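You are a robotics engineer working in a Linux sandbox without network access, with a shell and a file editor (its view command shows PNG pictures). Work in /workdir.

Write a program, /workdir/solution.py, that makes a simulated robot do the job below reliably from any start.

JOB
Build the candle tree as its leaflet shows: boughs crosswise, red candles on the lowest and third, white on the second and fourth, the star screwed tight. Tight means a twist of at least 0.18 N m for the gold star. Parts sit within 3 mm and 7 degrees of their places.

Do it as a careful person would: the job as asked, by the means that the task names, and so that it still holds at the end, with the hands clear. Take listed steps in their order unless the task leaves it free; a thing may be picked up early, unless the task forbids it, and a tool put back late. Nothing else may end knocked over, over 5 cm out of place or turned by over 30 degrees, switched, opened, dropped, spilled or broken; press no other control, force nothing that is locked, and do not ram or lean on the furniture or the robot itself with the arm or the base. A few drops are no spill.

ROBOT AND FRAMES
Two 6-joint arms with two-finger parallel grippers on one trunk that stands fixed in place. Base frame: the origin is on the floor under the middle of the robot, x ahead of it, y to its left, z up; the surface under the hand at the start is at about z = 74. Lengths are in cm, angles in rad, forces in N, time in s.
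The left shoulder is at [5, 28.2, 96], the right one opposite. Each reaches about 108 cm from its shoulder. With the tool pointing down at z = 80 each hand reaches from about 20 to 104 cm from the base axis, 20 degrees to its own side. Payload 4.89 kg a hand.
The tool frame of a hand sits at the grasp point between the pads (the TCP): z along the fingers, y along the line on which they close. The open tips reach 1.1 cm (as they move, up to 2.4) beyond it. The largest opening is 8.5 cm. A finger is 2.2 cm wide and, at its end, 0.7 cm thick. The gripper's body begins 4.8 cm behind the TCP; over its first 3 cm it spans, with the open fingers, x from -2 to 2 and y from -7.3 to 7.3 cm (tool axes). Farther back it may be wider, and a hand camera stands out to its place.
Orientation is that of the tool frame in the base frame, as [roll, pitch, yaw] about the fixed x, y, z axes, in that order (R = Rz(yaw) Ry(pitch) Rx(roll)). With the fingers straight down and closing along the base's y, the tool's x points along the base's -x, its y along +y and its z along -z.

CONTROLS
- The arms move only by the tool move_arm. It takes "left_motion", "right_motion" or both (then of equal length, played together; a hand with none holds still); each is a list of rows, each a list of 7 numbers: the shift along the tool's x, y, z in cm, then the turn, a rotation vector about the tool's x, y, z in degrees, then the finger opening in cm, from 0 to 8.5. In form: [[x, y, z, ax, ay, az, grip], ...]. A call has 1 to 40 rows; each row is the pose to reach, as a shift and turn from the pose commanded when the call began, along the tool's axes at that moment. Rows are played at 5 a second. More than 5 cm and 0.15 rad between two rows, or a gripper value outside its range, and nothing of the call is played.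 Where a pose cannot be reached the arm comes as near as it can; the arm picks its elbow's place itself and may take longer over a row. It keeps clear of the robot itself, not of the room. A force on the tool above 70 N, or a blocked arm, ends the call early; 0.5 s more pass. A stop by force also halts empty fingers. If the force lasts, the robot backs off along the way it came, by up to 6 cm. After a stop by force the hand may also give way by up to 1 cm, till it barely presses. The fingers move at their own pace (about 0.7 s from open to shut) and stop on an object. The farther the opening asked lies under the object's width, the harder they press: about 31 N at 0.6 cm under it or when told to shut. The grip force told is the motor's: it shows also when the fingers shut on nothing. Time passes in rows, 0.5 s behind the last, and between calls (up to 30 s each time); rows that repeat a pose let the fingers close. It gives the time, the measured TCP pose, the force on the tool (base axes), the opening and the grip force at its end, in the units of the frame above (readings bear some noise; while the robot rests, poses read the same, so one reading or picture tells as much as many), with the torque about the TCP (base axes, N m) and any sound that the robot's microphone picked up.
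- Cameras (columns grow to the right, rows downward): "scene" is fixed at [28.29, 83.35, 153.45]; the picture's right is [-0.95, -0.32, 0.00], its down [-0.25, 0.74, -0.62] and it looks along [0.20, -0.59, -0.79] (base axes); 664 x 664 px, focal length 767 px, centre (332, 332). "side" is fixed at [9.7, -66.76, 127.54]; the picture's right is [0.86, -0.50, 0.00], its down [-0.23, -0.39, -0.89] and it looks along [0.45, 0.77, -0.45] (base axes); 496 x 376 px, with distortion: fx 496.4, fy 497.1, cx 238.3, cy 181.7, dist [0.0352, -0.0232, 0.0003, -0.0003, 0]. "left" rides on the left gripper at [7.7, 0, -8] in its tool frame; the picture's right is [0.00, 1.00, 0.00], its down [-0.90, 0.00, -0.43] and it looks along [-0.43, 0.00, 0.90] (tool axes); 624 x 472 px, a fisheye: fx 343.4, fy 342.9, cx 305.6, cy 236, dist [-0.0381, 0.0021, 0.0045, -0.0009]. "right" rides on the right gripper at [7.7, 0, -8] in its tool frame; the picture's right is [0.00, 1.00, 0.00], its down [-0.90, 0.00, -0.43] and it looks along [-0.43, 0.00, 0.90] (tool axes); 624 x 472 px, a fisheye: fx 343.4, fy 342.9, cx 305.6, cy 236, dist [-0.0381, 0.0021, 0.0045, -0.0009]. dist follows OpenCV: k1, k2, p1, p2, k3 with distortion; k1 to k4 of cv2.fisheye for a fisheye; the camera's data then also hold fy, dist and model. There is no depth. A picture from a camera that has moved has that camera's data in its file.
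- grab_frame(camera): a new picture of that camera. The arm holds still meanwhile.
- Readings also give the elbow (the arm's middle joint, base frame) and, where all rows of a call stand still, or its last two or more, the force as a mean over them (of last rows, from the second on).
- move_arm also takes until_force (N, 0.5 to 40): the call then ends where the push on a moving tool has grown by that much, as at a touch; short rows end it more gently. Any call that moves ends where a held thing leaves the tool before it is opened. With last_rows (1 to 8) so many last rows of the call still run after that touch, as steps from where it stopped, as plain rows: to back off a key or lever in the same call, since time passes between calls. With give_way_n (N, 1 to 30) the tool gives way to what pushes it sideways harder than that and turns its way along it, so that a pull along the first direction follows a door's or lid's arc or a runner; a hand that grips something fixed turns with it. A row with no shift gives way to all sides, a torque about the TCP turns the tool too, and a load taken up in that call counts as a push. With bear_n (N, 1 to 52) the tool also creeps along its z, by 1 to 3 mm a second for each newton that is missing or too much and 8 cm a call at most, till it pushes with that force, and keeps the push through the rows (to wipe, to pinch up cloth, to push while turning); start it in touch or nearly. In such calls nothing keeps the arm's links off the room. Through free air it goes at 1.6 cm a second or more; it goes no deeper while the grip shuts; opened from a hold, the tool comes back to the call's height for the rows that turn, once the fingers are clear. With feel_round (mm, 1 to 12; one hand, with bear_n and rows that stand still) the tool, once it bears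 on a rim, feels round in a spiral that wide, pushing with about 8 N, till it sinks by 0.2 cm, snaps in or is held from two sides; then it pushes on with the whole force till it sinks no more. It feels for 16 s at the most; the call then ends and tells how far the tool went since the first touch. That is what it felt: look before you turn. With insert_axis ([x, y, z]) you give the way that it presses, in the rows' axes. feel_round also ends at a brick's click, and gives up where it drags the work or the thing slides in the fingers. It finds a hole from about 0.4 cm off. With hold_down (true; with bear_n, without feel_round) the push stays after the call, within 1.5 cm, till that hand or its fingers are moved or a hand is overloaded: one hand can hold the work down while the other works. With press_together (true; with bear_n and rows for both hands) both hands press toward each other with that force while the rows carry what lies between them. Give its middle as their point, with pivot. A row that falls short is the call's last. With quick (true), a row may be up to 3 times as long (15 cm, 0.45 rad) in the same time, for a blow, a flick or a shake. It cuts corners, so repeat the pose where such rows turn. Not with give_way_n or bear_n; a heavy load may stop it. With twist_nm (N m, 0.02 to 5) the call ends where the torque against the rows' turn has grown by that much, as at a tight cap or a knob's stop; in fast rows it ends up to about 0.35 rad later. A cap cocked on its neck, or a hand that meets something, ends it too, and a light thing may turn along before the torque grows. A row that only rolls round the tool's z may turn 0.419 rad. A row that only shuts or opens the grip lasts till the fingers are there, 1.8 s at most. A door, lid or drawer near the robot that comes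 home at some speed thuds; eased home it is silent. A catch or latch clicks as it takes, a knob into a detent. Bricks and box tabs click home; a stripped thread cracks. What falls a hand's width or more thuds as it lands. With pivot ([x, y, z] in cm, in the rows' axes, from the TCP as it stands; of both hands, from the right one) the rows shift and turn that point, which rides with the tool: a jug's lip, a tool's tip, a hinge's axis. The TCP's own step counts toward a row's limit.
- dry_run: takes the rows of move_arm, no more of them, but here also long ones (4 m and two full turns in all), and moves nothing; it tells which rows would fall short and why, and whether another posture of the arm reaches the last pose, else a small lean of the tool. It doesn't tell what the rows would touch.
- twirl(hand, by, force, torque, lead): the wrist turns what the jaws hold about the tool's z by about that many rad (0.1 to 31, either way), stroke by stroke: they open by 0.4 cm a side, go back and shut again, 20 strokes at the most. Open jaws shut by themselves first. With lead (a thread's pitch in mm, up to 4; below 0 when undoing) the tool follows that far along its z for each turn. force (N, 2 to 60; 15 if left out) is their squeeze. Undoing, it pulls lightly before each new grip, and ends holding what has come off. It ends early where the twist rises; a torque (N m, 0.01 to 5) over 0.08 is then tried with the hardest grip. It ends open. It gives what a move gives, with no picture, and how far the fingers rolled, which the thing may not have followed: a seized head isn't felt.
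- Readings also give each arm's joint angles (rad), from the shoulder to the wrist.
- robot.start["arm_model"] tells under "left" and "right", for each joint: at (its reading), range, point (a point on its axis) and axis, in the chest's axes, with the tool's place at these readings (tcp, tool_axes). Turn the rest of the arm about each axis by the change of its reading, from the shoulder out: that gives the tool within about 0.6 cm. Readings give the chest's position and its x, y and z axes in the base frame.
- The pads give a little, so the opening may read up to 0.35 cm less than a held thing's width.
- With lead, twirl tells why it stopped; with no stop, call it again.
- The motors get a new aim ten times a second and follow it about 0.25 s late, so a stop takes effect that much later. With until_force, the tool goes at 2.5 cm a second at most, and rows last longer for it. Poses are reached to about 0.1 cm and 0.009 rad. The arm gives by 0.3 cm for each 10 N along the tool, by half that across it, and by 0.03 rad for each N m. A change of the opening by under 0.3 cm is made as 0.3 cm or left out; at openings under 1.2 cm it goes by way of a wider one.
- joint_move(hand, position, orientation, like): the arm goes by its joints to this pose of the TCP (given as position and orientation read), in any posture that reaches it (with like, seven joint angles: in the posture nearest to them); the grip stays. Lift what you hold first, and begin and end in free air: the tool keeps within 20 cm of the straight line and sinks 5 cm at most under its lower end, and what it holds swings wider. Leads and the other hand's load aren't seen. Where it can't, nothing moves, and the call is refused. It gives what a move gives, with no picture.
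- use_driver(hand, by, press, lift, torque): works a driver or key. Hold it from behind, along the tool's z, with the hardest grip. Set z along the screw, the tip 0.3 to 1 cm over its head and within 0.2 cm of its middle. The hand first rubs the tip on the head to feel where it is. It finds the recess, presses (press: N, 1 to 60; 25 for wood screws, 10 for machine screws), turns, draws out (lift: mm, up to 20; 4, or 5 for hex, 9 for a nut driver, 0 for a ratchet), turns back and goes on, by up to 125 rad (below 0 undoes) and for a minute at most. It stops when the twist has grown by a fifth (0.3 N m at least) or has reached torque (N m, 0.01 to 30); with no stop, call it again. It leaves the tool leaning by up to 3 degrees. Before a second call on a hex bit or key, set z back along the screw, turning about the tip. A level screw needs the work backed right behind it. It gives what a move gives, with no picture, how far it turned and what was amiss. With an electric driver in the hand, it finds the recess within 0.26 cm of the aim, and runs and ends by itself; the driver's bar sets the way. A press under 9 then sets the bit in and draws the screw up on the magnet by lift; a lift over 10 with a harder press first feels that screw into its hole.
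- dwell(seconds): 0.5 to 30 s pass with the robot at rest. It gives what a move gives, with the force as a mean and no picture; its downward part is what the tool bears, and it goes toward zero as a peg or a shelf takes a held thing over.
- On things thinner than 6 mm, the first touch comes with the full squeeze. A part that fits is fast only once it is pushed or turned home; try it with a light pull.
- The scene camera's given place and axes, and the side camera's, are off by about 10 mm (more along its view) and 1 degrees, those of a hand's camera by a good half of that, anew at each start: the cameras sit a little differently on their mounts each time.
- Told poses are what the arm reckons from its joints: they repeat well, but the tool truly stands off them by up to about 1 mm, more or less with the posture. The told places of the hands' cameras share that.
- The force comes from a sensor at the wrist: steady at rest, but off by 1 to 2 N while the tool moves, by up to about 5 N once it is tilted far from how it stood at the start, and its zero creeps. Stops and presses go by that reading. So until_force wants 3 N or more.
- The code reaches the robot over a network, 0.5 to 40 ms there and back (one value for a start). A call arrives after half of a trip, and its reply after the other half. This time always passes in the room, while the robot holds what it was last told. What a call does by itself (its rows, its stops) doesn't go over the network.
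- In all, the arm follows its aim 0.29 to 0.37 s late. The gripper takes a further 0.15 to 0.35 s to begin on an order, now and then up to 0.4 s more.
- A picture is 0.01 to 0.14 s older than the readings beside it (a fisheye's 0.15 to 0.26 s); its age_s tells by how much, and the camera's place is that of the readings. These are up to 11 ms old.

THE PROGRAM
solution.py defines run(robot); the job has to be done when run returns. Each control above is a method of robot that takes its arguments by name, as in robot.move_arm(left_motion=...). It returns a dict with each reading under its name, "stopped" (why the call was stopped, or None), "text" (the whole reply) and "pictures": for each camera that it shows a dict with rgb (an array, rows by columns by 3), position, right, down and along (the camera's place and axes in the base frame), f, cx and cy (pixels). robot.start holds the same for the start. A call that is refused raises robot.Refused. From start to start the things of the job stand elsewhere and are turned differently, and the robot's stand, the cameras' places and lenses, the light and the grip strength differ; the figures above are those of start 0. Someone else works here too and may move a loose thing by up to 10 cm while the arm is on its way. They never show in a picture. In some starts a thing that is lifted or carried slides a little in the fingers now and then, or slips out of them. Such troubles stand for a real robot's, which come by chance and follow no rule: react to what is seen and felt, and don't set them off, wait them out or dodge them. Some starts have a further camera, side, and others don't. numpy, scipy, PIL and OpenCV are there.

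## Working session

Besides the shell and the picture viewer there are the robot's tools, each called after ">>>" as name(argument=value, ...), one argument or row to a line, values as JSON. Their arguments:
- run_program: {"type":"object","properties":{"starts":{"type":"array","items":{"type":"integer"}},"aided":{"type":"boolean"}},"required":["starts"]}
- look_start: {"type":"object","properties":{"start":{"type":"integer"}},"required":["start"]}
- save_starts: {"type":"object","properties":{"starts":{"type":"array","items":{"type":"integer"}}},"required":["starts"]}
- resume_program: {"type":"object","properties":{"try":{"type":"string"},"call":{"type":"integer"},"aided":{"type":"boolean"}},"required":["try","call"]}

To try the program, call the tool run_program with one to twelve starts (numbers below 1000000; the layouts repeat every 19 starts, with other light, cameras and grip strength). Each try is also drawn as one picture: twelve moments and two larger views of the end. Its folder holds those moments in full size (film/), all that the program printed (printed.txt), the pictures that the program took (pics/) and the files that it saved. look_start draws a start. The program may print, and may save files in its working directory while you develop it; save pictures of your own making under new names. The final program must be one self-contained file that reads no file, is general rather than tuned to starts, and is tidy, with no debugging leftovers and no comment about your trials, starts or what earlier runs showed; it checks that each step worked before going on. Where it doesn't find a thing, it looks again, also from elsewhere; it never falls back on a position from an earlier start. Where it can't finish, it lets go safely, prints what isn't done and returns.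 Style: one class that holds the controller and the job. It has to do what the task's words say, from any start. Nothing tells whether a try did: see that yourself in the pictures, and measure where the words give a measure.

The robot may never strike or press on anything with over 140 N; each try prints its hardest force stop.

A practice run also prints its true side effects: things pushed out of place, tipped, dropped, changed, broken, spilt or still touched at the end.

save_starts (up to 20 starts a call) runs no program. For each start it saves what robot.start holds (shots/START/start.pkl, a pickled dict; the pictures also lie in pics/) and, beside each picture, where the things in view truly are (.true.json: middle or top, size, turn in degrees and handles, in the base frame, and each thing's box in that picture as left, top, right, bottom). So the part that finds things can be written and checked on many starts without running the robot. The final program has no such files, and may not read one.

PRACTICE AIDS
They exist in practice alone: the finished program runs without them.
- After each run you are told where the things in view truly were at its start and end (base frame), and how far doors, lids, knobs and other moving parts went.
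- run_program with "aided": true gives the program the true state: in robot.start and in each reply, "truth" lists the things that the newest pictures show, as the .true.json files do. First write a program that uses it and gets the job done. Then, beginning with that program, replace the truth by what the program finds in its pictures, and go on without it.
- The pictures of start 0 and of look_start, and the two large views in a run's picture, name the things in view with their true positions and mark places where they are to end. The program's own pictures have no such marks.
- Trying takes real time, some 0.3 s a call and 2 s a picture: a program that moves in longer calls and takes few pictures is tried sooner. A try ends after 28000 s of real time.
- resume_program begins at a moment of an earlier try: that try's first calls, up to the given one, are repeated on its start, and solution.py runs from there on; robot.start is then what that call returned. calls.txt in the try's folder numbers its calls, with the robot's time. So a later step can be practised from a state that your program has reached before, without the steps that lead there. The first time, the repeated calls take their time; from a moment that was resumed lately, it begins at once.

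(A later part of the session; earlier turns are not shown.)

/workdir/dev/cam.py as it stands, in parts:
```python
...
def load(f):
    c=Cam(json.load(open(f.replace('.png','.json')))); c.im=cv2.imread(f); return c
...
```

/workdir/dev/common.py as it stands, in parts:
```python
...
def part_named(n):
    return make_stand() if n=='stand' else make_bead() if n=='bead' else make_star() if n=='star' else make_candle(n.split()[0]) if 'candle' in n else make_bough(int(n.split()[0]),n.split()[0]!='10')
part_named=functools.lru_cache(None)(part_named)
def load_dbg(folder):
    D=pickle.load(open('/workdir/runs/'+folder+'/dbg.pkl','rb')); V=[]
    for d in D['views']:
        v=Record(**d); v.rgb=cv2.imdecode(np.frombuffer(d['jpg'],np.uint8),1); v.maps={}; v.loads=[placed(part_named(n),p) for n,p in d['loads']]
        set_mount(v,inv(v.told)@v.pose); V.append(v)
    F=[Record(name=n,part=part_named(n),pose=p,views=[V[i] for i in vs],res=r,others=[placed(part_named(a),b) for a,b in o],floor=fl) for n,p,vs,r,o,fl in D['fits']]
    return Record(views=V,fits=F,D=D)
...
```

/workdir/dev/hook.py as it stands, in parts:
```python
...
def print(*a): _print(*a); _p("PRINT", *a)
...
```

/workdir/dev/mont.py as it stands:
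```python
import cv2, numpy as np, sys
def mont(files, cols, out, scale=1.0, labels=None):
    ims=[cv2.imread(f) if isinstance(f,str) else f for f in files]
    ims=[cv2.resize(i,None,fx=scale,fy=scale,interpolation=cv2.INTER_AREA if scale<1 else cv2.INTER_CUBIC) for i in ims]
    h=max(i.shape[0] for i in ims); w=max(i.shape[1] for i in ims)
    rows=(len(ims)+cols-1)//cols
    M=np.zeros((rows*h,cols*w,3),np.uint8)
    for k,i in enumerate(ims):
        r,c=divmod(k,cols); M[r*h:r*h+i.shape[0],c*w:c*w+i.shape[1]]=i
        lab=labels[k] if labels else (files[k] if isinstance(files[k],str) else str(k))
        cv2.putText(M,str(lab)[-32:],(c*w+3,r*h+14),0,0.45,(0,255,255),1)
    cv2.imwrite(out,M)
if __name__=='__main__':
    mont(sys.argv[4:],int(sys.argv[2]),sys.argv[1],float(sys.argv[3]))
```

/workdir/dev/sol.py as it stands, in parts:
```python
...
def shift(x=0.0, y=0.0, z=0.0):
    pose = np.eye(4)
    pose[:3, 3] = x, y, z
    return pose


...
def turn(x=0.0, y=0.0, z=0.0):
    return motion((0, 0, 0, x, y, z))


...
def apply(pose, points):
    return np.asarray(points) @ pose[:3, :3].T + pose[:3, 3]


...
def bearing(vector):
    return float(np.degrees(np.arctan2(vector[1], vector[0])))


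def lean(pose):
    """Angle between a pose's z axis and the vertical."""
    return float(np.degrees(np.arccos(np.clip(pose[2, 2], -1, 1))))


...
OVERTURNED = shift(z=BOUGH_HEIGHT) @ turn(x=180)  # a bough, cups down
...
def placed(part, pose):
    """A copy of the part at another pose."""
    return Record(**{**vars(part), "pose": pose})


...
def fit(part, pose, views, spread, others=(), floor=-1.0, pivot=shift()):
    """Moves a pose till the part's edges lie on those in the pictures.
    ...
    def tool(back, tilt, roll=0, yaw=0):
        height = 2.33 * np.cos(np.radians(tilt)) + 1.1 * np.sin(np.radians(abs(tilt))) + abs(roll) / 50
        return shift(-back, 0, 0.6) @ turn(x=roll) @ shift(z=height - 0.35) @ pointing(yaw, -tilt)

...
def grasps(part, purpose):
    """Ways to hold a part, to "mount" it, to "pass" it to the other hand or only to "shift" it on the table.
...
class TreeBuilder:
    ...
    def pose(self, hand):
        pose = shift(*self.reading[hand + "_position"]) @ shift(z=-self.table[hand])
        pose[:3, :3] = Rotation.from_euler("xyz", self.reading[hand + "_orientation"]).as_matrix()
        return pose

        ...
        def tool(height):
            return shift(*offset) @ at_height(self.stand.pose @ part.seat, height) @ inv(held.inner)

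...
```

View /tmp/m.png

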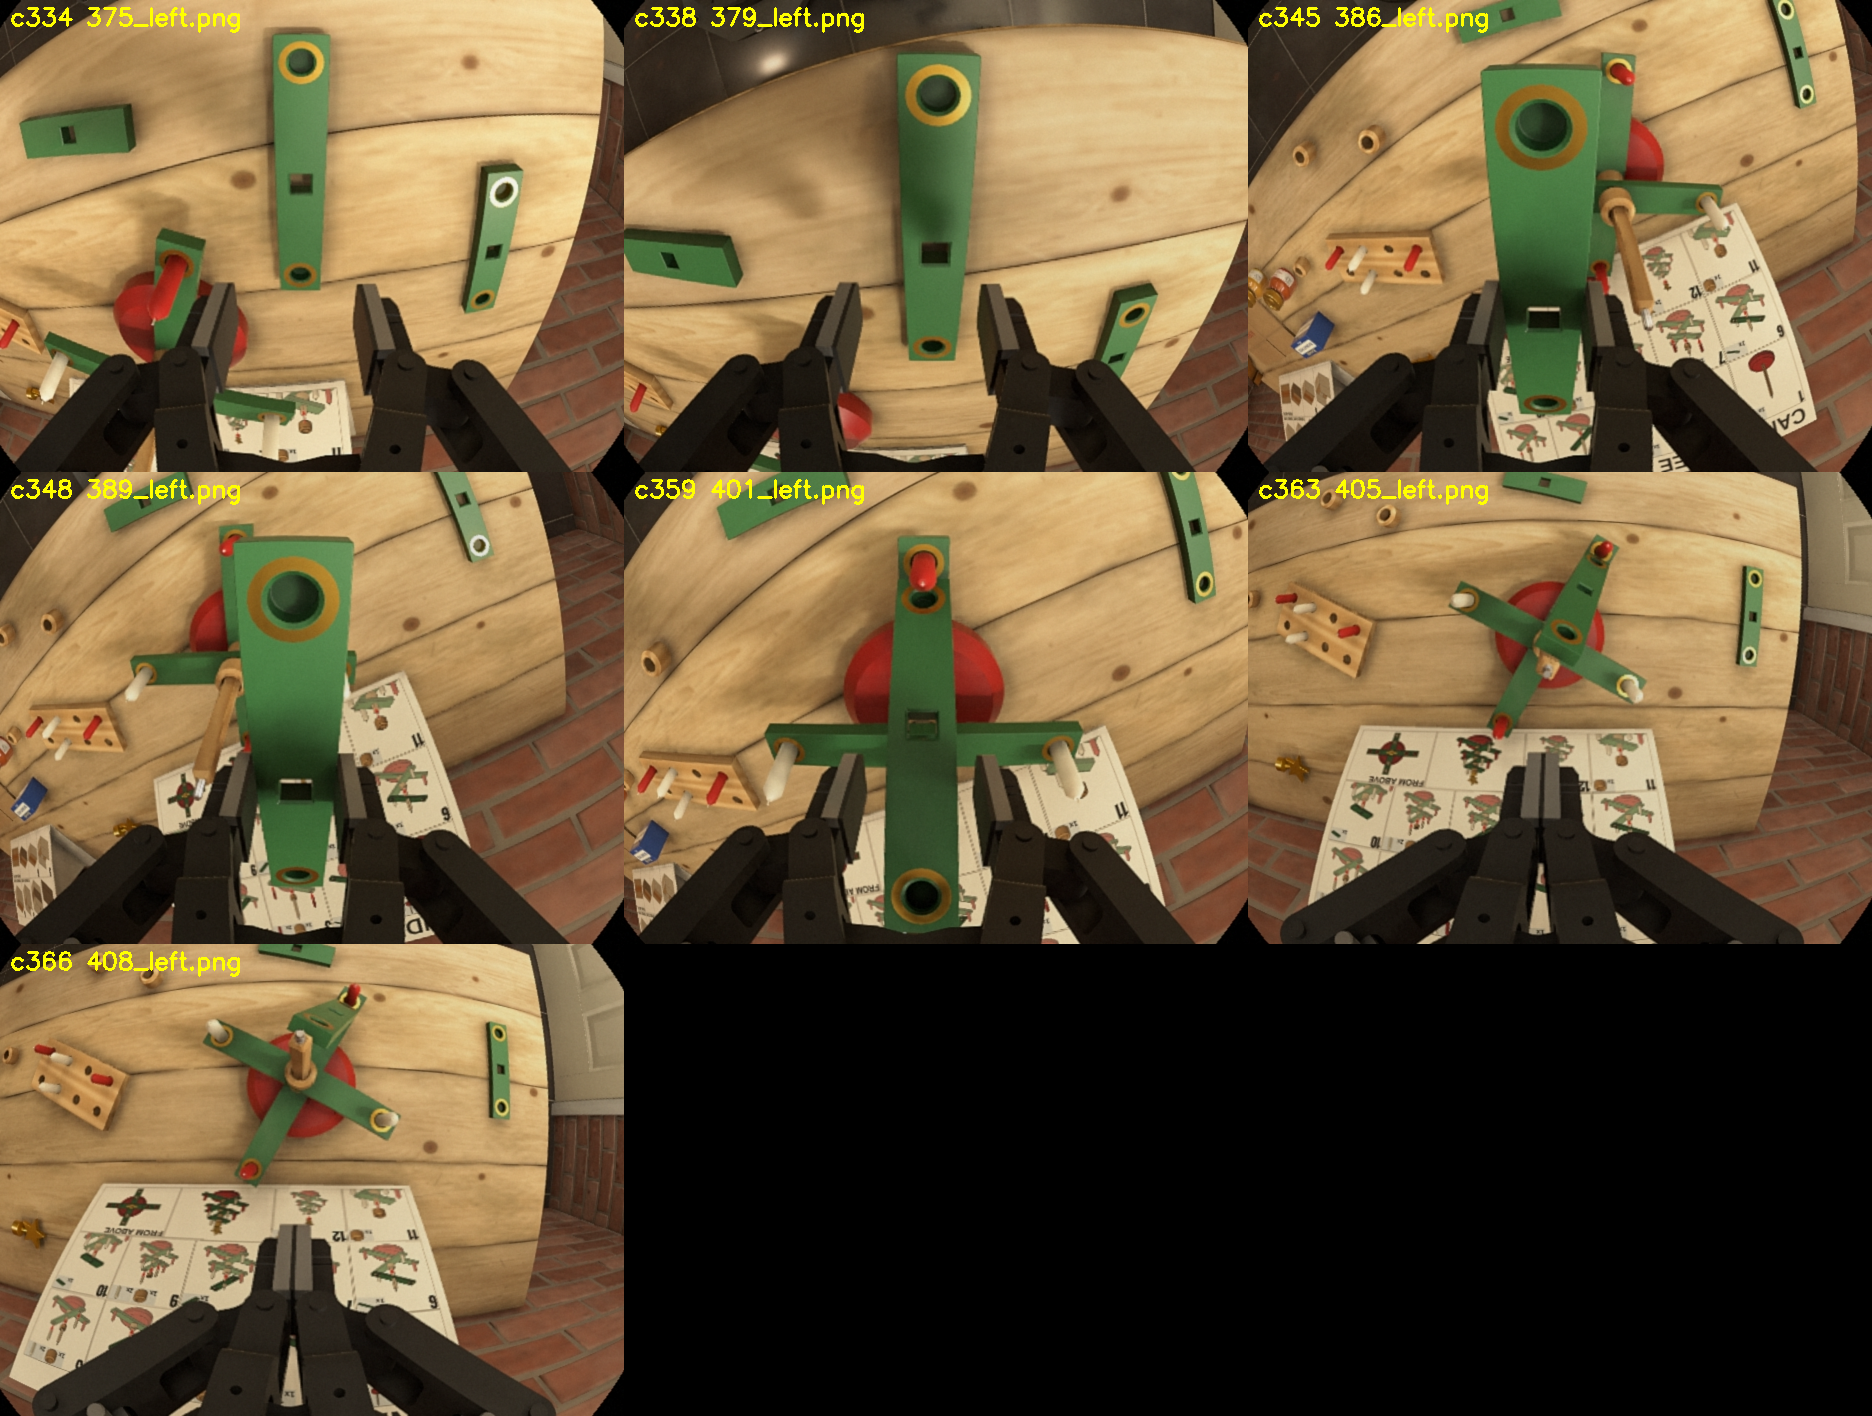

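```bash
cd /workdir && grep -n "POST_TOP\b.*=\|STUD_TOP.*=" src/3_parts.py src/1_geometry.py | head; sed -n '/def put_away/,$p' src/6_job.py; cat > solution.py <<'E'
import numpy as np
from scipy.spatial.transform import Rotation
def run(robot):
    r=robot.start
    def show(r): print(np.round(r['left_position'],2),r['left_ft_force'],r['left_ft_torque'],r['left_width'],r['left_finger_force'],r['stopped'])
    show(r)
    robot.grab_frame(camera='left')
    R=Rotation.from_euler('xyz',r['left_orientation']).as_matrix()
    for dz in (1.5,0.85,0.65,1.3):
        n=int(dz/0.25)+1
        r=robot.move_arm(left_motion=[[*(R.T@np.array([0,0,-dz*(k+1)/n])),0,0,0,0] for k in range(n)],until_force=10); show(r)
        r=robot.dwell(seconds=0.5); show(r)
        robot.grab_frame(camera='left')
    robot.grab_frame(camera='scene')
E
```

```text
src/3_parts.py:6:BASE_TOP, POST_TOP, STUD_TOP = 3.2, 21.6, 23.1
src/3_parts.py:49:    stud = lathe("any", (0.27, POST_TOP), (0.27, STUD_TOP), count=12)
    def put_away(self, hand):
        """Sets what the hand holds back on the table where it lay, or else on a bare spot, its held side up."""
        held, maps, grip = self.held[hand], self.maps(), inv(self.held[hand].inner)
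        rest = max(held.part.rests, key=lambda rest: lean(rest @ grip))
        yaw = bearing(self.aim[hand][:, 1]) - bearing((rest @ grip)[:, 1])
        goals = self.resting_places(held.part, shift(*self.aim[hand][:2, 3]) @ turn(z=yaw) @ rest, maps)
        if (self.failures < 3 and abs(held.origin[2, 3]) < 0.1 and lean(held.origin) < 1
                and gap(maps, apply(held.origin, held.part.skin), 0) >= 0.75):
            goals = itertools.chain([placed(held.part, held.origin)], goals)
        for goal in goals:
            tool = goal.pose @ grip
            cost = hazard(self.arms[hand], shift(z=1) @ tool, held.width + 1.2, maps)
            if cost < 1 + self.failures / 4 and self.first_reachable([Record(cost=cost, hand=hand, tools=[tool])]):
                return self.set_down(hand, tool)
        raise RuntimeError(f"there is no place to lay the {held.part.name} down")

    def persist(self, step, *details):
        """Repeats a step till it gives a result, or till there have been too many setbacks."""
        self.failures, self.balks, self.trim, self.cleared = 0, dict.fromkeys(HANDS, 0), 0.0, []
        for _ in range(30):
            for arm in self.arms.values():
                arm.barred.clear()
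            try:
                result = step(*details)
                if result:
                    return result
            except self.setbacks as setback:
                self.failures += 1
                if self.failures > 12:
                    raise
                print(f"Trying again: {setback}.")
        raise RuntimeError("the work makes no headway")

    def remount(self, part):
        """Puts back a part that has fallen off the tree."""
        self.tree = [other for other in self.tree if other is not part]
        self.loose.append(part)
        lose(part)
        self.persist(self.add, part.name, part.host, part.seat)

    def inspect(self):
        """Looks the tree over and puts back any candle that has left its cup. True if all were in place."""
        views = self.look_round(self.stand.pose)
        self.locate_tree(views)
        strays = [part for part in self.tree if part.kind == "candle" and not self.sits(part, views)]
        for part in strays:
            self.remount(part)
        return not strays

    def build(self):
        self.persist(self.prepare)
        for level, (bough, (_, colour)) in enumerate(zip(self.boughs, LEAFLET)):
            self.persist(self.add, bough.name, self.stand, bough_seat(level))
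            self.persist(self.add, "bead", self.stand, bough_seat(level) @ shift(z=BOUGH_HEIGHT))
            for seat in cup_seats(bough) if colour else ():
                self.persist(self.add, colour + " candle", bough, seat)
        self.persist(self.tighten, self.persist(self.add, "star", self.stand, bough_seat(len(LEAFLET))))
        self.persist(self.inspect)

    def withdraw(self, hand):
        """Lays down what the hand still holds and takes it clear of the work."""
        if self.held[hand]:
            self.put_away(hand)
        self.park(hand)
        return True

    def run(self):
        try:
            self.build()
            print("The candle tree is built and its star is tight.")
        except self.setbacks as setback:
            print(f"The job is not done: {setback}.")
            if self.loose:
                print("Not on the tree:", ", ".join(part.name for part in self.loose))
        finally:
            for hand in sorted(HANDS, key=lambda hand: bool(self.held[hand])):
                try:
                    self.persist(self.withdraw, hand)
                except self.setbacks as setback:
                    print(f"The {hand} hand is not clear of the work: {setback}.")


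def run(robot):
    TreeBuilder(robot).run()
```

>>> resume_program(
  try="054_start104",
  call=349,
)

```text
start 104: the program ran to its end; ended at 552 s after 14 calls; force stops 0; side effects: tr bough2 is still touched; picture: runs/055_start104/film.png
truly, at the start (base frame, cm): red tree stand middle [61.2, 23.1, 85.5], turned 152.0 degrees; longest green bough middle [55.6, 44.9, 74.6], turned 2.0 degrees; red candle middle [59.4, -3.1, 77.3], turned 63.0 degrees; red candle middle [61.3, -9.2, 77.3], turned 63.0 degrees; wooden bead middle [44.3, 2.0, 75.2], turned -176.0 degrees; long green bough middle [63.0, 56.1, 74.6], turned 3.0 degrees; white candle middle [55.3, -11.1, 77.3], turned 63.0 degrees; white candle middle [57.2, -17.2, 77.3], turned 63.0 degrees; wooden bead middle [48.5, 12.5, 75.2], turned -58.0 degrees; middle green bough middle [49.0, 37.0, 74.6], turned -11.0 degrees; red candle middle [53.2, -15.1, 77.3], turned 63.0 degrees; red candle middle [63.4, -5.1, 77.3], turned 63.0 degrees; wooden bead middle [51.5, -27.0, 75.2], turned -158.0 degrees; short green bough middle [57.1, 50.7, 74.6], turned -1.0 degrees; white candle middle [57.3, -7.1, 77.3], turned 63.0 degrees; white candle middle [59.3, -13.2, 77.3], turned 63.0 degrees
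truly, at the end (base frame, cm): red tree stand middle [61.2, 23.1, 85.5], turned 152.0 degrees; longest green bough middle [61.2, 23.1, 77.8], turned -29.0 degrees; red candle middle [59.4, -3.1, 77.3], turned 63.0 degrees; red candle middle [51.3, 28.7, 80.2], turned -164.0 degrees; wooden bead middle [44.3, 2.0, 75.2], turned -176.0 degrees; long green bough middle [61.2, 23.1, 81.5], turned 61.0 degrees; white candle middle [55.3, -11.1, 77.3], turned 63.0 degrees; white candle middle [56.7, 14.8, 83.9], turned 63.0 degrees; wooden bead middle [61.2, 23.1, 83.3], turned -55.0 degrees; middle green bough middle [56.4, 25.7, 94.8], turned -30.0 degrees; red candle middle [53.2, -15.1, 77.3], turned 63.0 degrees; red candle middle [71.1, 17.6, 80.2], turned 81.0 degrees; wooden bead middle [51.5, -27.0, 75.2], turned -158.0 degrees; short green bough middle [57.1, 50.7, 74.6], turned -1.0 degrees; white candle middle [65.7, 31.4, 83.9], turned 50.0 degrees; white candle middle [59.3, -13.2, 77.3], turned 63.0 degrees
[ 55.69  26.07 100.65] [0.1, 0.5, -0.4] [-0.05, 0.04, 0.01] 3.01 24.4 None
[55.71 26.08 99.28] [-0.2, 0.7, 2.1] [-0.08, -0.1, 0.03] 3.01 24.5 None
[55.71 26.08 99.28] [0.1, 0.8, 1.6] [-0.1, -0.1, 0.03] 3.01 25.0 None
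[55.72 26.08 98.45] [1.2, 0.2, 2.1] [-0.08, 0.0, 0.0] 3.01 24.6 None
[55.72 26.08 98.41] [0.9, 0.3, 1.8] [-0.08, -0.02, 0.01] 3.01 24.9 None
[55.71 26.12 97.74] [-0.8, 0.5, 1.2] [0.04, -0.05, 0.02] 3.01 25.1 None
[55.72 26.1  97.74] [-0.6, 1.0, 0.9] [-0.03, -0.06, 0.02] 3.01 24.9 None
[55.71 26.08 96.52] [-0.2, 0.3, 2.9] [-0.07, -0.13, 0.02] 3.01 24.3 None
[55.7  26.08 96.51] [0.0, -0.1, 2.9] [0.01, -0.08, 0.02] 3.01 24.7 None
```

```bash
cd /workdir && cp dev/final_054.py solution.py && ls runs/055_start104/pics | grep png; python - <<'E'
import cv2,glob,numpy as np
ps=sorted(glob.glob('/workdir/runs/055_start104/pics/*left.png'))
ims=[cv2.imread('/workdir/runs/054_start104/pics/389_left.png')]+[cv2.imread(p) for p in ps if '/000' not in p]
while len(ims)%3: ims.append(ims[0]*0)
cv2.imwrite('/tmp/m.png',np.vstack([np.hstack(ims[i:i+3]) for i in range(0,len(ims),3)]))
E
```

```text
392_left.png
395_left.png
399_left.png
402_left.png
405_left.png
406_scene.png
```

View /tmp/m.png

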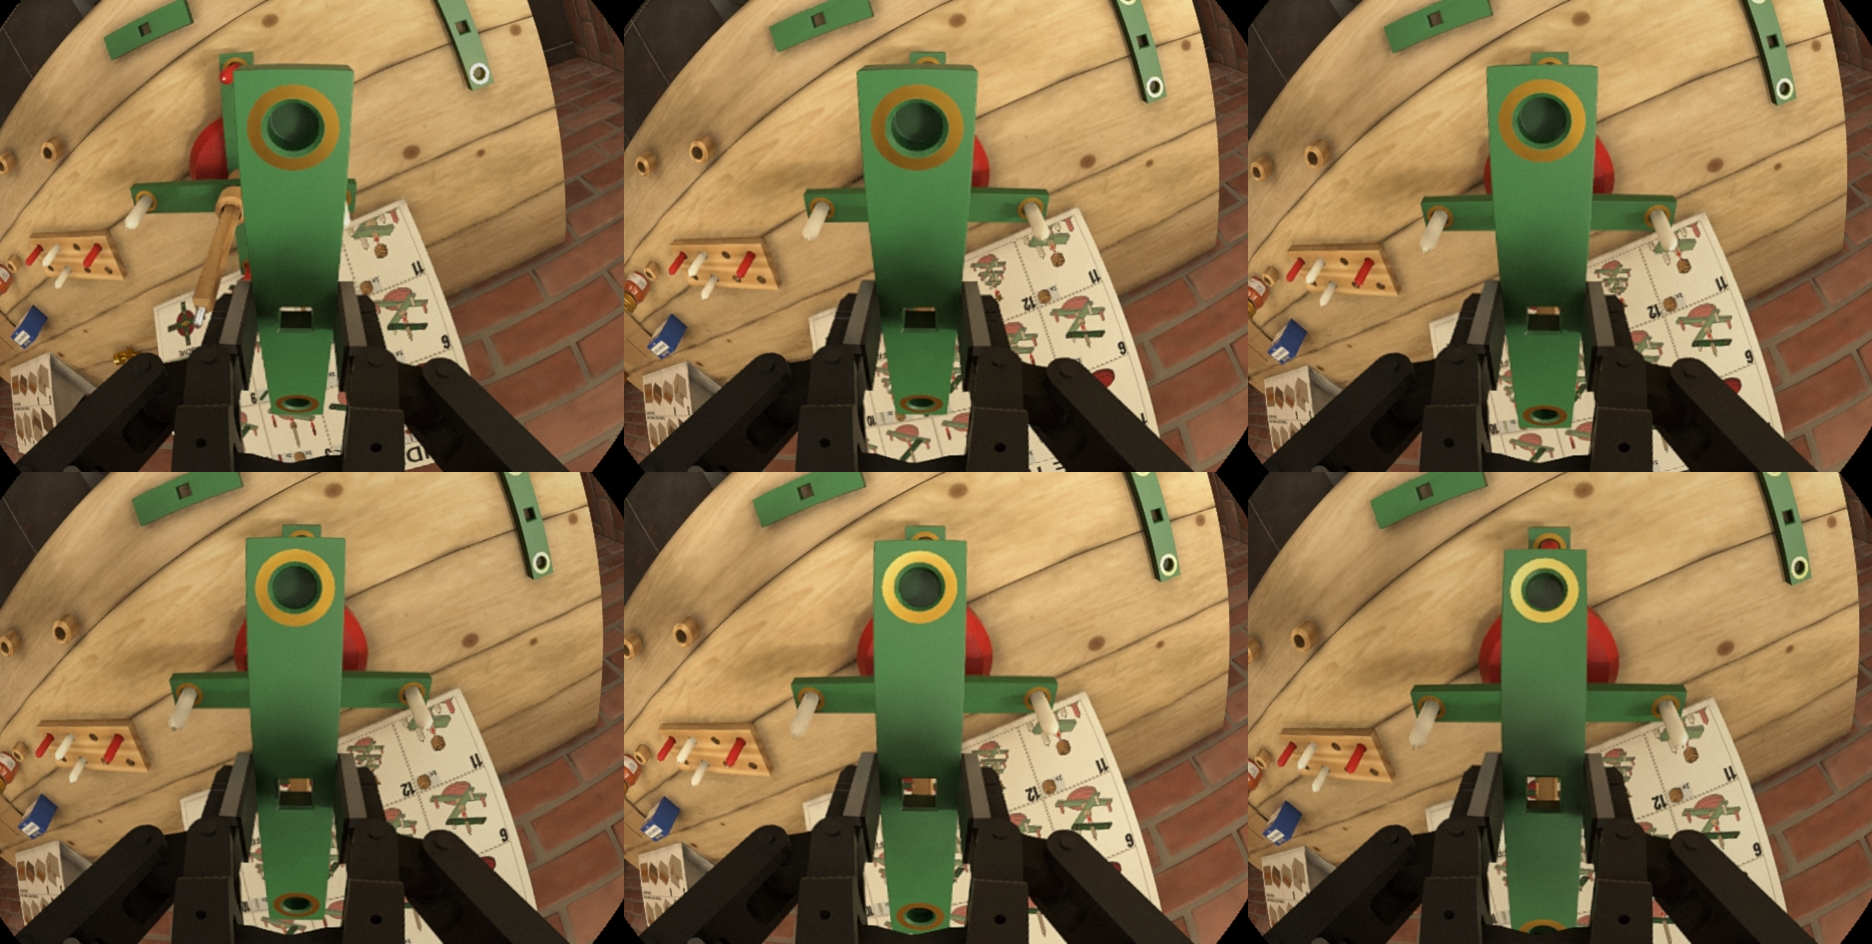

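```bash
cd /workdir && python - <<'E'
import json,numpy as np
for n in (375,379,386,389,401):
    j=json.load(open(f'runs/054_start104/pics/{n}_left.json'))
    r,d,a=map(np.array,(j['right'],j['down'],j['along']))
    C=np.c_[r,d,a]; M=np.c_[[0,1,0],[-0.9,0,-0.43],[-0.43,0,0.9]]; M/=np.linalg.norm(M,axis=0)
    R=C@M.T; p=np.array(j['position'])-R@[7.7,0,-8]
    print(n,p.round(2),'z',R[:,2].round(2),'x',R[:,0].round(2),'tilt',np.degrees(np.arccos(-R[2,2])).round(1))
E
cat dev/from_pics.py; sed -n '/^def fit/,/^def believable/p' src/4_fit.py
```

```text
375 [48.82 36.99 86.73] z [ 0.17 -0.04 -0.99] x [-0.97  0.2  -0.17] tilt 9.8
379 [43.05 38.21 80.66] z [ 0.17 -0.03 -0.99] x [-0.97  0.2  -0.17] tilt 9.7
386 [ 52.8   20.84 102.29] z [ 0.15 -0.09 -0.99] x [-0.86  0.48 -0.17] tilt 9.8
389 [ 58.7   31.32 102.25] z [ 0.15 -0.09 -0.99] x [-0.86  0.48 -0.17] tilt 9.9
401 [55.75 26.09 91.59] z [ 0.15 -0.08 -0.98] x [-0.86  0.48 -0.17] tilt 10.1
from common import *
import glob
S0=pickle.load(open('/workdir/shots/0/start.pkl','rb'))
def nominal(h):
    v=make_view(S0['pictures'][h],h,tool_of(S0,h),8); return inv(v.tool)@v.told
def pics(run):
    d='/workdir/runs/'+run
    calls=[int(l.split()[0]) for l in open(d+'/calls.txt') if 'grab_frame' in l]
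    P=sorted([p for p in glob.glob(d+'/pics/*.png') if not os.path.basename(p).startswith('000')],key=lambda p:int(os.path.basename(p).split('_')[0]))
    return dict(zip(calls,P))
def view_of(p,width,J=None):
    h=p.split('_')[-1][:-4]; j=json.load(open(p[:-3]+'json')); j['rgb']=cv2.imread(p)[...,::-1].copy()
    v=make_view(j,h,None,width); v.told=shift(z=-(J.table[h] if J else 74))@v.told; v.tool=v.told@inv(nominal(h))
    set_mount(v,J.mount[h] if J else shift()); v.tint=J and J.tint[h]
    return v
def job_of(run,n=24):
    class R:
        class Refused(Exception): pass
        start=S0
    J=TreeBuilder(R); P=list(pics(run).values())[:n]
    J.go=lambda *a,**k:None
    J.sweep=lambda h,o=0:[view_of(p,0) for p in P if h in os.path.basename(p)]
    J.prepare(); del J.go,J.sweep
    return J
def fit(part, pose, views, spread, others=(), floor=-1.0, pivot=shift()):
    """Moves a pose till the part's edges lie on those in the pictures.

    `spread` is the expected error along and about the axes of `pivot`, a frame on the part. Gives the
    pose, the share of the visible edges that were found, and the same share for the marks alone."""
    tries = [align(part, pose, views, spread, others, floor, pivot, reaches)
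             for reaches in ((8, 6, 4, 3, 3), (40, 30, 20, 14, 9, 6, 4, 3), (3, 3, 3))]
    return max(tries, key=lambda result: result.score + 0.02 * (result is tries[0]))


def align(part, pose, views, spread, others, floor, pivot, reaches):
    def moved(change):
        return pose @ pivot @ motion(change) @ inv(pivot)

    spread = np.r_[spread, 0.7]  # the last unknown is a common widening of the outline, in pixels
    state = np.zeros(7)
    for reach in reaches:
        change = (state * spread)[:6]
        now, nudged = moved(change), [moved(change + step) for step in 0.01 * np.eye(6)]
        slopes, offsets, distinct, marked = [], [], [], []
        for view in views:
            hiding = list(others) + [load for load in view.loads if load.skin is not part.skin]
            points, normals, colours = visible_edges(view, placed(part, now), hiding, floor)
            if len(points) < 6:
                continue
            pixels = project(view, apply(now, points))
            offset, weight = find_edges(view, pixels, normals, colours, reach)
            columns = [((project(view, apply(near, points)) - pixels) * normals).sum(1) / 0.01 for near in nudged]
            slopes.append(np.stack(columns + [colours != "mark"], 1) * spread)
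            offsets.append(offset - slopes[-1][:, 6] * state[6])
            distinct.append(weight)
            marked.append(colours == "mark")
        if sum(map(len, offsets)) < 12:
            return Record(pose=pose, score=0.0, marks=0.0)
        slopes, offsets, distinct, marked = map(np.concatenate, (slopes, offsets, distinct, marked))
        step = np.zeros(7)
        for scale in reach * np.array([1.0, 0.5, 0.25, 0.2]):
            weights = distinct / (1 + ((offsets - slopes @ step) / scale) ** 2) / 3
            step = np.linalg.solve(slopes.T * weights @ slopes + np.eye(7), slopes.T * weights @ offsets - state)
        state += step
    misses = abs(offsets - slopes @ step)
    bevel = np.maximum(1, 0.08 * norm(slopes[:, :3] / spread[:3], axis=1))  # from close by, a mark is a band
    return Record(pose=moved((state * spread)[:6]), score=(distinct * ramp(misses, 2, 1)).mean(),
                  marks=(distinct * ramp(misses / bevel, 2, 1))[marked].sum() / max(1, marked.sum()))


def cells(points):
    """Rows and columns of points in a plan map."""
    index = np.round((np.asarray(points)[..., :2] - (AREA[0], AREA[2])) / CELL).astype(int)
    return np.clip(index[..., 0], 0, PLAN[0] - 1), np.clip(index[..., 1], 0, PLAN[1] - 1)


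def top_map(parts):
    """Plan map of the parts' heights; far below the table where there is none."""
    tops = np.full(PLAN, -99, np.float32)
    for part in parts:
        points = apply(part.pose, part.skin)
        np.maximum.at(tops, cells(points), points[:, 2].astype(np.float32))
    return tops


def evidence(views, heights, region):
    """Plan maps of how well the views agree that there is a surface with each paint."""
    rows, cols = np.nonzero(region)
    padding = -len(rows) % 100 + 100
    rows, cols = np.pad(rows, (0, padding)).reshape(100, -1), np.pad(cols, (0, padding)).reshape(100, -1)
    maps = {colour: np.zeros(PLAN, np.float32) for colour in ("green", "red", "white", "gold", "wood")}
    for level, colours in ((0.9, maps), (4.0, ("red", "white")), (heights[rows, cols] - 0.5, maps)):
        surface = grid(CELL)[rows, cols]
        surface[..., 2] = level
        total, sums = np.full(rows.shape, 0.05), dict.fromkeys(colours, 0.0)
        for view in views:
            pixels, seen = plan_view(view, surface)
            weight = seen * np.square(unit(surface - view.pose[:3, 3])[..., 2]) ** 2
            total += weight
            for colour in colours:
                sums[colour] += weight * sample(colour_map(view, colour), pixels) / 255
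        for colour in colours:
            maps[colour][rows, cols] = np.maximum(maps[colour][rows, cols], sums[colour] / total * (total > 0.8))
    return maps


def candidates(part, rest, plan, allowed, count):
    """Spots at which the outline of a resting part best fits a plan map of its paint."""
    points = apply(rest, part.skin)[:, :2]
    half = int((norm(points, axis=1).max() + 1.5) / CELL)
    shape = np.zeros((2 * half + 1,) * 2, np.float32)
    shape[tuple((np.round(points / CELL).astype(int) + half).T)] = 1
    border = cv2.dilate(shape, disc(1.25)) - cv2.dilate(shape, disc(0.5))
    template = shape / shape.sum() - border / border.sum()
    long = part.kind in ("bough", "tree")
    period = 180 if long else 360 if lean(rest) > 45 else 180 if part.kind == "star" else 1
    best, best_yaw = np.zeros(PLAN, np.float32), np.zeros(PLAN)
    for yaw in range(0, period, 3 if long else 12):
        turned = cv2.warpAffine(template, cv2.getRotationMatrix2D((half, half), yaw, 1), template.shape)
        match = cv2.filter2D(plan, -1, turned, borderType=cv2.BORDER_CONSTANT)
        best_yaw[match > best] = yaw
        best = np.maximum(best, match)
    spots = []
    best *= allowed
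    while len(spots) < count and best.max() > 0.2:
        row, col = np.unravel_index(best.argmax(), PLAN)
        spots.append(shift(AREA[0] + row * CELL, AREA[2] + col * CELL) @ turn(z=best_yaw[row, col]))
        best[cv2.dilate(top_map([placed(part, spots[-1] @ rest)]), disc(1.5)) > 0] = 0
    return spots


def nearest_views(views, point, count):
    seeing = [view for view in views if sample(view.free, project(view, [point]))[0] == 255]
    return sorted(seeing, key=lambda view: norm(view.pose[:3, 3] - point))[:count]


def believable(part, result, expected=False):
```

```bash
cd /workdir && sed -n '/^def believable/,/^def detect/p' src/4_fit.py; sed -n '/^def make_bough/,/^def make_bead/p' src/3_parts.py; cat dev/t87.py; sed -n '/^def DBG/,/^$/p' dev/*dbg*.py | head -70; ls runs/053_start88 | head -30; grep -h "^held\| held " runs/053_start88/*.txt | head -5
```

```text
def believable(part, result, expected=False):
    """Whether a fit shows the part. Less is asked where it is expected than in a search."""
    ease = 0.7 if expected else 1.0
    marked = part.kind in ("bough", "bead") and abs(result.pose[2, 2]) > 0.7
    return (result.score > ease * (0.72 if part.colour in ("red", "green") and part.kind != "stand" else 0.55)
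            and (result.marks > ease * 0.78 or not marked))


def measure_loose(part, pose, views, others):
    """Fits a loose part. One that lies flat, or stands upright, is taken to do so exactly."""
    standing = part.kind == "candle" and lean(pose) < 45
    floor = pose[2, 3] + 1.5 if standing else -1
    free = fit(part, pose, views, (0.7, 0.7, 0.7, 6, 6, 6), others, floor=floor)
    foot = RACK_FLOOR if standing and free.pose[2, 3] > RACK_FLOOR / 2 else 0
    if lean(free.pose) < 20 and free.pose[2, 3] < foot + 1:
        level = shift(*middle(placed(part, free.pose))[:2], foot) @ turn(z=bearing(free.pose[:, 0]))
        flat = fit(part, level, views, (0.5, 0.5, 0.005, 0.01, 0.01, 4), others, floor=floor)
        if flat.score > free.score - 0.1:
            return flat
    return free


def read_scene(views):
    """What a set of views from above shows: relief, paints, and where low things such as parts may be."""
    measured = relief(views)
    heights = filled(measured)
    ground = cv2.morphologyEx(heights, cv2.MORPH_OPEN, disc(2.75))
    maps = evidence(views, heights, cv2.dilate(measured, disc(5)) >= 0)
    maps["wood"] *= ramp(heights - ground, 0.9, 1.8) * ramp(heights - ground, 4.6, 3.8)
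    maps["red and green"] = np.minimum(maps["red"] + maps["green"], 1)
    from_tall = CELL * ndimage.distance_transform_edt(cv2.erode(heights, disc(1.75)) < 8)
    low = (cv2.dilate(measured, disc(1)) >= 0) & (from_tall > np.where(cv2.dilate(ground, disc(1.5)) > 2.75, 8, 3.5))
    return Record(views=views, measured=measured, peaks=cv2.dilate(heights, disc(0.5)), ground=ground, maps=maps,
                  low=low)


def sightings(model, rest, count, known, scene):
    """Believable fits of a part that rests in this attitude, the best first."""
    standing = lean(rest) < 45
    racked = standing and model.kind == "candle"
    yaws = {"stand": (0, 30, 60), "tree": (0, 90)} if standing else {"bead": range(0, 180, 20), "candle": (0, 180)}
    taken = cv2.dilate(top_map(known), disc(0.5)) > 0
    allowed = scene.peaks > 2 if model.kind == "tree" else scene.low & (scene.peaks >= 1.2 * racked)
    results = []
    for spot in candidates(model, rest, scene.maps[model.colour] * ~taken, allowed, count + 4):
        under = scene.ground[cells(spot[:3, 3])]
        lifts = [RACK_FLOOR] if racked else [0] + [under - 0.3] * int(1.2 < under < 4)
        near = nearest_views(scene.views, spot[:3, 3] + (0, 0, 2), 5)
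        others = [part for part in known if apart(part.pose, spot) < 20]
        fits = [measure_loose(model, shift(z=lift) @ spot @ turn(z=yaw) @ rest, near, others)
                for lift in lifts for yaw in yaws.get(model.kind, (0,))]
        DBG("cand", model.name, round(lean(rest)), spot[:2, 3], max((round(f.score, 2), round(f.marks, 2)) for f in fits))
        results += [result for result in fits if believable(model, result)
                    and -0.7 < apply(result.pose, model.skin)[:, 2].min() < max(lifts) + 1.6]
    return sorted(results, key=lambda result: -result.score)


def detect(wanted, known, scene):
def make_bough(length, cups):
    marks = [rectangle(0.7, 0.7, z) for z in (0.05, BOUGH_HEIGHT - 0.05)]
    marks += [circle(1.2, BOUGH_HEIGHT, end * (length / 2 - CUP_INSET)) for end in (-1, 1) if cups]
    bar = piece("green", rectangle(length / 2, 1.5, 0), rectangle(length / 2, 1.5, BOUGH_HEIGHT))
    rests = (shift(), OVERTURNED, shift(0, 0.6, 1.5) @ turn(x=90))
    bough = make_part("bough", f"{length} cm bough", [bar], marks, rests)
    bough.length, bough.creases = length, [rectangle(length / 2, 1.5, z) for z in (0, BOUGH_HEIGHT)]
    return bough


def make_bead():
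from common import *
import glob,re
E=[];N=0
for d in sorted(glob.glob('/workdir/runs/04[4-9]_*')+glob.glob('/workdir/runs/05[01]_*')):
    if not os.path.exists(d+'/dbg.pkl'): continue
    L=open(d+'/log.txt').read().splitlines(); D=load_dbg(d.split('/')[-1]); n=1
    tree=[placed(part_named(a),b) for a,b in D.D['tree']]
    for i,l in enumerate(L):
        w=l.split()
        if w and w[0]=='look': last=int(w[1])
        if l.startswith('held'):
            v=D.views[last]; p=v.loads[0]
            if p.kind!='bough': continue
            x=np.array([float(v) for v in re.findall(r'-?\d+\.?\d*',l)[:7]])
            grip=inv(p.pose)@v.tool; pivot=shift(*apply(grip,(0,0,1.5)))@turn(z=bearing(grip[:,1])-90)
            q=placed(p,p.pose); q.marks=p.marks+[rectangle(p.length/2,1.5,z) for z in (0,BOUGH_HEIGHT)]
            r=fit(q,p.pose,[v],(0.2,.05,.25,.2,3,.2),[],pivot=pivot); y=as_vector(inv(p.pose)@r.pose); N+=1
            if abs(y[4]-x[4])>1 or abs(y-x[:6])[:3].max()>0.15: print(d[-11:],p.name[:2],round(180-lean(grip)),x[[0,2,4,6]],y[[0,2,4]],round(r.score,2))
            if v.truth and lean(grip)>90:
                t=min([np.array(t['centre'])-(0,0,74) for t in v.truth if 'bough' in t['name']],key=lambda t:norm(t-middle(p)))
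                if norm(t-middle(p))<2: E.append([(middle(placed(p,s))-t)@p.pose[:3,:3] for s in (p.pose@motion(x[:6]),r.pose)])
E=np.array(E); print(N,len(E),np.sqrt((E**2).mean(0)).ravel(),abs(E).max(0).ravel())
calls.txt
dbg.pkl
film
film.png
log.txt
map23.png
map38.png
map92.png
pics
printed.txt
snap10_506.pkl
snap11_555.pkl
snap12_581.pkl
snap13_610.pkl
snap14_639.pkl
snap15_666.pkl
snap16_698.pkl
snap17_728.pkl
snap18_756.pkl
snap19_794.pkl
snap1_168.pkl
snap2_201.pkl
snap3_228.pkl
snap4_255.pkl
snap5_287.pkl
snap6_318.pkl
snap7_345.pkl
snap8_377.pkl
snap9_475.pkl
solution.py
    mv l t193 c116 [52.95 45.1   6.12] e [ 0.05 -0.01 -0.    0.13  0.09  0.1 ] F [-0.9, -0.7, -1.7] w 0.00 stopped in row 7 (left hand): the held t
held [ 0.03  0.02  0.02  0.01  0.03 -0.02] 0.93 true None
held [-0.    0.04  0.01  0.    0.14  0.  ] 0.80 true None
held [-0.02  0.05  0.01  0.03  0.16  0.  ] 0.93 true None
held [-0.01  0.06  0.03  0.05  0.11  0.  ] 0.94 true Nonesed: can't read dev/*dbg*.py: No such file or directory
```

```bash
cd /workdir && cat dev/build.py; grep -l "def DBG" dev/*.py; f=$(grep -l "def DBG" dev/*.py | grep -v sol.py | head -1); cut -c1-220 $f | head -60; sed -n '/def load_dbg/,/^def /p' dev/common.py | cut -c1-220; grep -v "^ *mv" runs/053_start88/log.txt | grep -n -B3 -A8 -m1 "^locate"  | cut -c1-200; ls runs/*/dbg.pkl | wc -l
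```

```text
import glob,sys,re
src='\n\n\n'.join(open(f).read().strip('\n') for f in sorted(glob.glob('/workdir/src/*.py')))+'\n'
open('/workdir/dev/sol.py','w').write(src+'\n\ndef DBG(*a): pass\n')
mode=sys.argv[1] if len(sys.argv)>1 else ''
if mode=='dev': open('/workdir/solution.py','w').write(src+open('/workdir/dev/hook.py').read()+''.join(open(f).read() for f in sys.argv[2:]))
if mode=='final': open('/workdir/solution.py','w').write(''.join(l for l in src.splitlines(True) if not l.strip().startswith('DBG(')))
dev/build.py
dev/hook.py
dev/sol.py
dev/sol_old.py
dev/t7.py
import glob,sys,re
src='\n\n\n'.join(open(f).read().strip('\n') for f in sorted(glob.glob('/workdir/src/*.py')))+'\n'
open('/workdir/dev/sol.py','w').write(src+'\n\ndef DBG(*a): pass\n')
mode=sys.argv[1] if len(sys.argv)>1 else ''
if mode=='dev': open('/workdir/solution.py','w').write(src+open('/workdir/dev/hook.py').read()+''.join(open(f).read() for f in sys.argv[2:]))
if mode=='final': open('/workdir/solution.py','w').write(''.join(l for l in src.splitlines(True) if not l.strip().startswith('DBG(')))
def load_dbg(folder):
    D=pickle.load(open('/workdir/runs/'+folder+'/dbg.pkl','rb')); V=[]
    for d in D['views']:
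        v=Record(**d); v.rgb=cv2.imdecode(np.frombuffer(d['jpg'],np.uint8),1); v.maps={}; v.loads=[placed(part_named(n),p) for n,p in d['loads']]
        set_mount(v,inv(v.told)@v.pose); V.append(v)
    F=[Record(name=n,part=part_named(n),pose=p,views=[V[i] for i in vs],res=r,others=[placed(part_named(a),b) for a,b in o],floor=fl) for n,p,vs,r,o,fl in D['fits']]
    return Record(views=V,fits=F,D=D)
def truth_of(v,name):
106-plan 26 cm bough 32 ('left', 1.81, [array([ 52.91,  45.09,   2.82,  -1.17, -20.98,  -6.33]), array([ 49.25,   9.93,   6.02,  10.62, -19.17,  57.28])])
107-aside 14 cm bough [77.  43.   0.6] 3.93
108-    look 27
109:locate 14 cm bough 0.97 0.97 0.97
110-    look 28
111-locate 14 cm bough 0.93 0.98 0.89
112-closed 14 cm bough None [ 0.3 -1.4  2.1] 38.10
113-costs [0.8  0.   0.   0.75 0.   0.  ] False
114-costs [0.75 0.   0.   0.8  0.   0.  ] False
115-site [1.5636583237871537, 1.5636583237871537]
116-plan 26 cm bough 32 ('left', 1.81, [array([ 52.91,  45.09,   2.82,  -1.17, -20.98,  -6.33]), array([ 49.25,   9.93,   6.02,  10.62, -19.17,  57.28])])
117-    look 29
119
```

```bash
cd /workdir && grep -n "fits\|def fit\|_fit" dev/hook.py | cut -c1-260; sed -n '/^def make_bead/,/^def make_c/p' src/3_parts.py; for k in bough bead candle star stand; do echo $k; grep -h "^locate.*$k" runs/05[0-3]_*/log.txt runs/04[3-7]_*/log.txt | awk '{print int($NF*10)/10}' | sort -n | uniq -c | tr '\n' ' '; echo; done; echo held;  grep -h "^held" runs/05[0-3]_*/log.txt | sed 's/.*\] //' | awk '{print int($1*10)/10}' | sort -n | uniq -c | tr '\n' ' '
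```

```text
6:_L = Record(out=[], views=[], fits=[], t0=time.process_time(), calls=0, job=None)
44:            _L.fits.append((part.name, pose, [v.number for v in views], res, [(o.name, o.pose) for o in others], floor))
45:            _p("    fit", len(_L.fits) - 1, part.name, [v.number for v in views], as_vector(inv(pose) @ res.pose), res.score, res.marks)
79:    pickle.dump(dict(views=V, fits=_L.fits, relief=j.relief.astype(np.float16), clutter=j.clutter.astype(np.float16), tree=[(p.name, p.pose) for p in j.tree], loose=[(p.name, p.pose) for p in j.loose]), open("dbg.pkl", "wb"))
def make_bead():
    body = lathe("wood", (1.25, 0), (1.5, 0.28), (1.5, 2.22), (1.25, BEAD_HEIGHT))
    return make_part("bead", "bead", [body], [circle(0.83, 2.43), circle(0.83, 0.07)],
                     (shift(), shift(-1.25, 0, 1.5) @ turn(y=90)))


def make_candle(colour):
bough
      1 0       3 0.2       1 0.5      10 0.7     113 0.8     651 0.9       3 1 
bead
      2 0       2 0.1       2 0.4       1 0.5      51 0.6     220 0.7     211 0.8      31 0.9 
candle
     19 0.5      57 0.6     262 0.7     254 0.8     139 0.9       5 1 
star
      1 0.2       1 0.5      13 0.6       6 0.7      40 0.8      46 0.9 
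stand
      2 0.7       5 0.8       3 0.9 
held
     16 0       3 0.5      13 0.6      35 0.7     108 0.8     254 0.9       7 1 
```

```bash
cd /workdir && python dev/build.py none; cd dev && cat > t88.py <<'E'
from common import *
import glob,re,multiprocessing as mp
cv2.setNumThreads(1)
def one(d):
    out=[]
    L=open(d+'/log.txt').read().splitlines(); D=load_dbg(d.split('/')[-1]); prev=None
    for i,l in enumerate(L):
        w=l.split()
        if w and w[0]=='look': last=int(w[1])
        if l.startswith('locate') and 'bough' in l:
            v=D.views[last]; p=part_named(' '.join(w[1:4])); c={}
            for rest in (shift(),OVERTURNED):
                for purpose in ('mount','shift','pass'):
                    for g in grasps(placed(p,rest),purpose):
                        q=shift(z=-4)@v.tool@inv(g.tool); z=apply(q,p.skin)[:,2]
                        if abs(z.min())<0.35 and abs(z.max()-1.2)<0.35: c[tuple(q.round(1).ravel())]=q
            if not c: continue
            r=max((fit(p,q,[v],(0.1,0.1,0.1,1,1,1)) for q in c.values()),key=lambda r:r.score+r.marks)
            row=[r.score,r.marks]
            for s in (-5,-2,1,3):
                f=fit(p,r.pose@shift(s),[v],(0.1,0.1,0.1,1,1,1)); row+=[f.score,f.marks,norm((f.pose-r.pose@shift(s))[:3,3])]
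            out.append(('loc',d[-11:],last,p.name,float(w[-1]),row))
        if l.startswith('held'):
            v=D.views[last]; p=v.loads[0]
            if p.kind!='bough': continue
            grip=inv(p.pose)@v.tool; pivot=shift(*apply(grip,(0,0,1.5)))@turn(z=bearing(grip[:,1])-90)
            q=placed(p,p.pose); q.marks=p.marks+p.creases
            r=fit(q,p.pose,[v],(0.2,.05,.25,.2,3,.2),[],pivot=pivot); row=[r.score,r.marks]
            for s in (-5,-2,1,3):
                f=fit(q,r.pose@shift(s),[v],(0.2,.05,.25,.2,3,.2),[],pivot=shift(-s)@pivot); row+=[f.score,f.marks,norm((f.pose-r.pose)[:3,3])]
            out.append(('held',d[-11:],last,p.name,round(180-lean(grip)),row))
    return out
if __name__=='__main__':
    with mp.Pool(2,maxtasksperchild=1) as P: R=sum(P.map(one,sorted(glob.glob('/workdir/runs/05[13]_*')),1),[])
    pickle.dump(R,open('/tmp/t88.pkl','wb'))
    for k in ('loc','held'):
        A=np.array([r[-1] for r in R if r[0]==k]); print(k,len(A)); print(np.percentile(A,[0,2,10,50,90,98,100],axis=0).round(2))
        for r in R:
            if r[0]==k and min(r[-1][:2])<0.7: print(r[:5],np.round(r[-1][:2],2))
E
time OMP_NUM_THREADS=1 python t88.py
```

```text
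loc 138
[[0.05 0.   0.   0.   0.   0.   0.   0.   0.01 0.   0.06 0.   0.   0.  ]
 [0.76 0.6  0.24 0.   0.   0.26 0.   0.01 0.67 0.29 0.15 0.31 0.   0.01]
 [0.86 0.88 0.3  0.   0.01 0.39 0.04 0.01 0.74 0.49 0.54 0.4  0.   0.02]
 [0.92 0.95 0.5  0.07 0.03 0.52 0.19 0.04 0.88 0.93 0.72 0.5  0.07 0.07]
 [0.95 0.99 0.71 0.33 0.18 0.77 0.42 0.4  0.94 0.99 0.96 0.61 0.16 0.16]
 [0.97 1.   0.73 0.4  0.33 0.83 0.48 0.86 0.96 1.   0.98 0.69 0.22 0.64]
 [0.97 1.   0.8  0.43 0.6  0.85 0.78 1.84 0.98 1.   0.99 0.83 0.25 0.73]]
('loc', '051_start79', 74, '18 cm bough', 0.03) [0.05 0.31]
('loc', '051_start83', 30, '26 cm bough', 0.21) [0.21 0.  ]
('loc', '053_start90', 73, '10 cm bough', 0.8) [0.8  0.44]
('loc', '053_start90', 135, '10 cm bough', 0.89) [0.88 0.65]
held 106
[[0.8  0.78 0.23 0.32 3.57 0.27 0.33 0.01 0.49 0.44 0.   0.22 0.17 1.16]
 [0.84 0.86 0.25 0.32 3.77 0.31 0.36 1.21 0.53 0.47 0.   0.28 0.26 2.1 ]
 [0.85 0.92 0.3  0.37 4.68 0.39 0.43 1.4  0.59 0.58 0.01 0.36 0.34 2.66]
 [0.92 0.97 0.44 0.5  5.01 0.47 0.55 1.93 0.84 0.91 0.19 0.44 0.45 2.89]
 [0.96 0.99 0.77 0.71 5.21 0.81 0.74 2.05 0.95 0.98 0.96 0.55 0.58 3.25]
 [0.98 1.   0.87 0.8  5.65 0.87 0.83 2.74 0.96 1.   1.18 0.63 0.67 3.93]
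 [0.98 1.   0.89 0.83 5.7  0.89 0.95 2.76 0.99 1.   1.24 0.7  0.71 4.81]]
real	0m34.946s
user	1m3.012s
sys	0m1.914s
```

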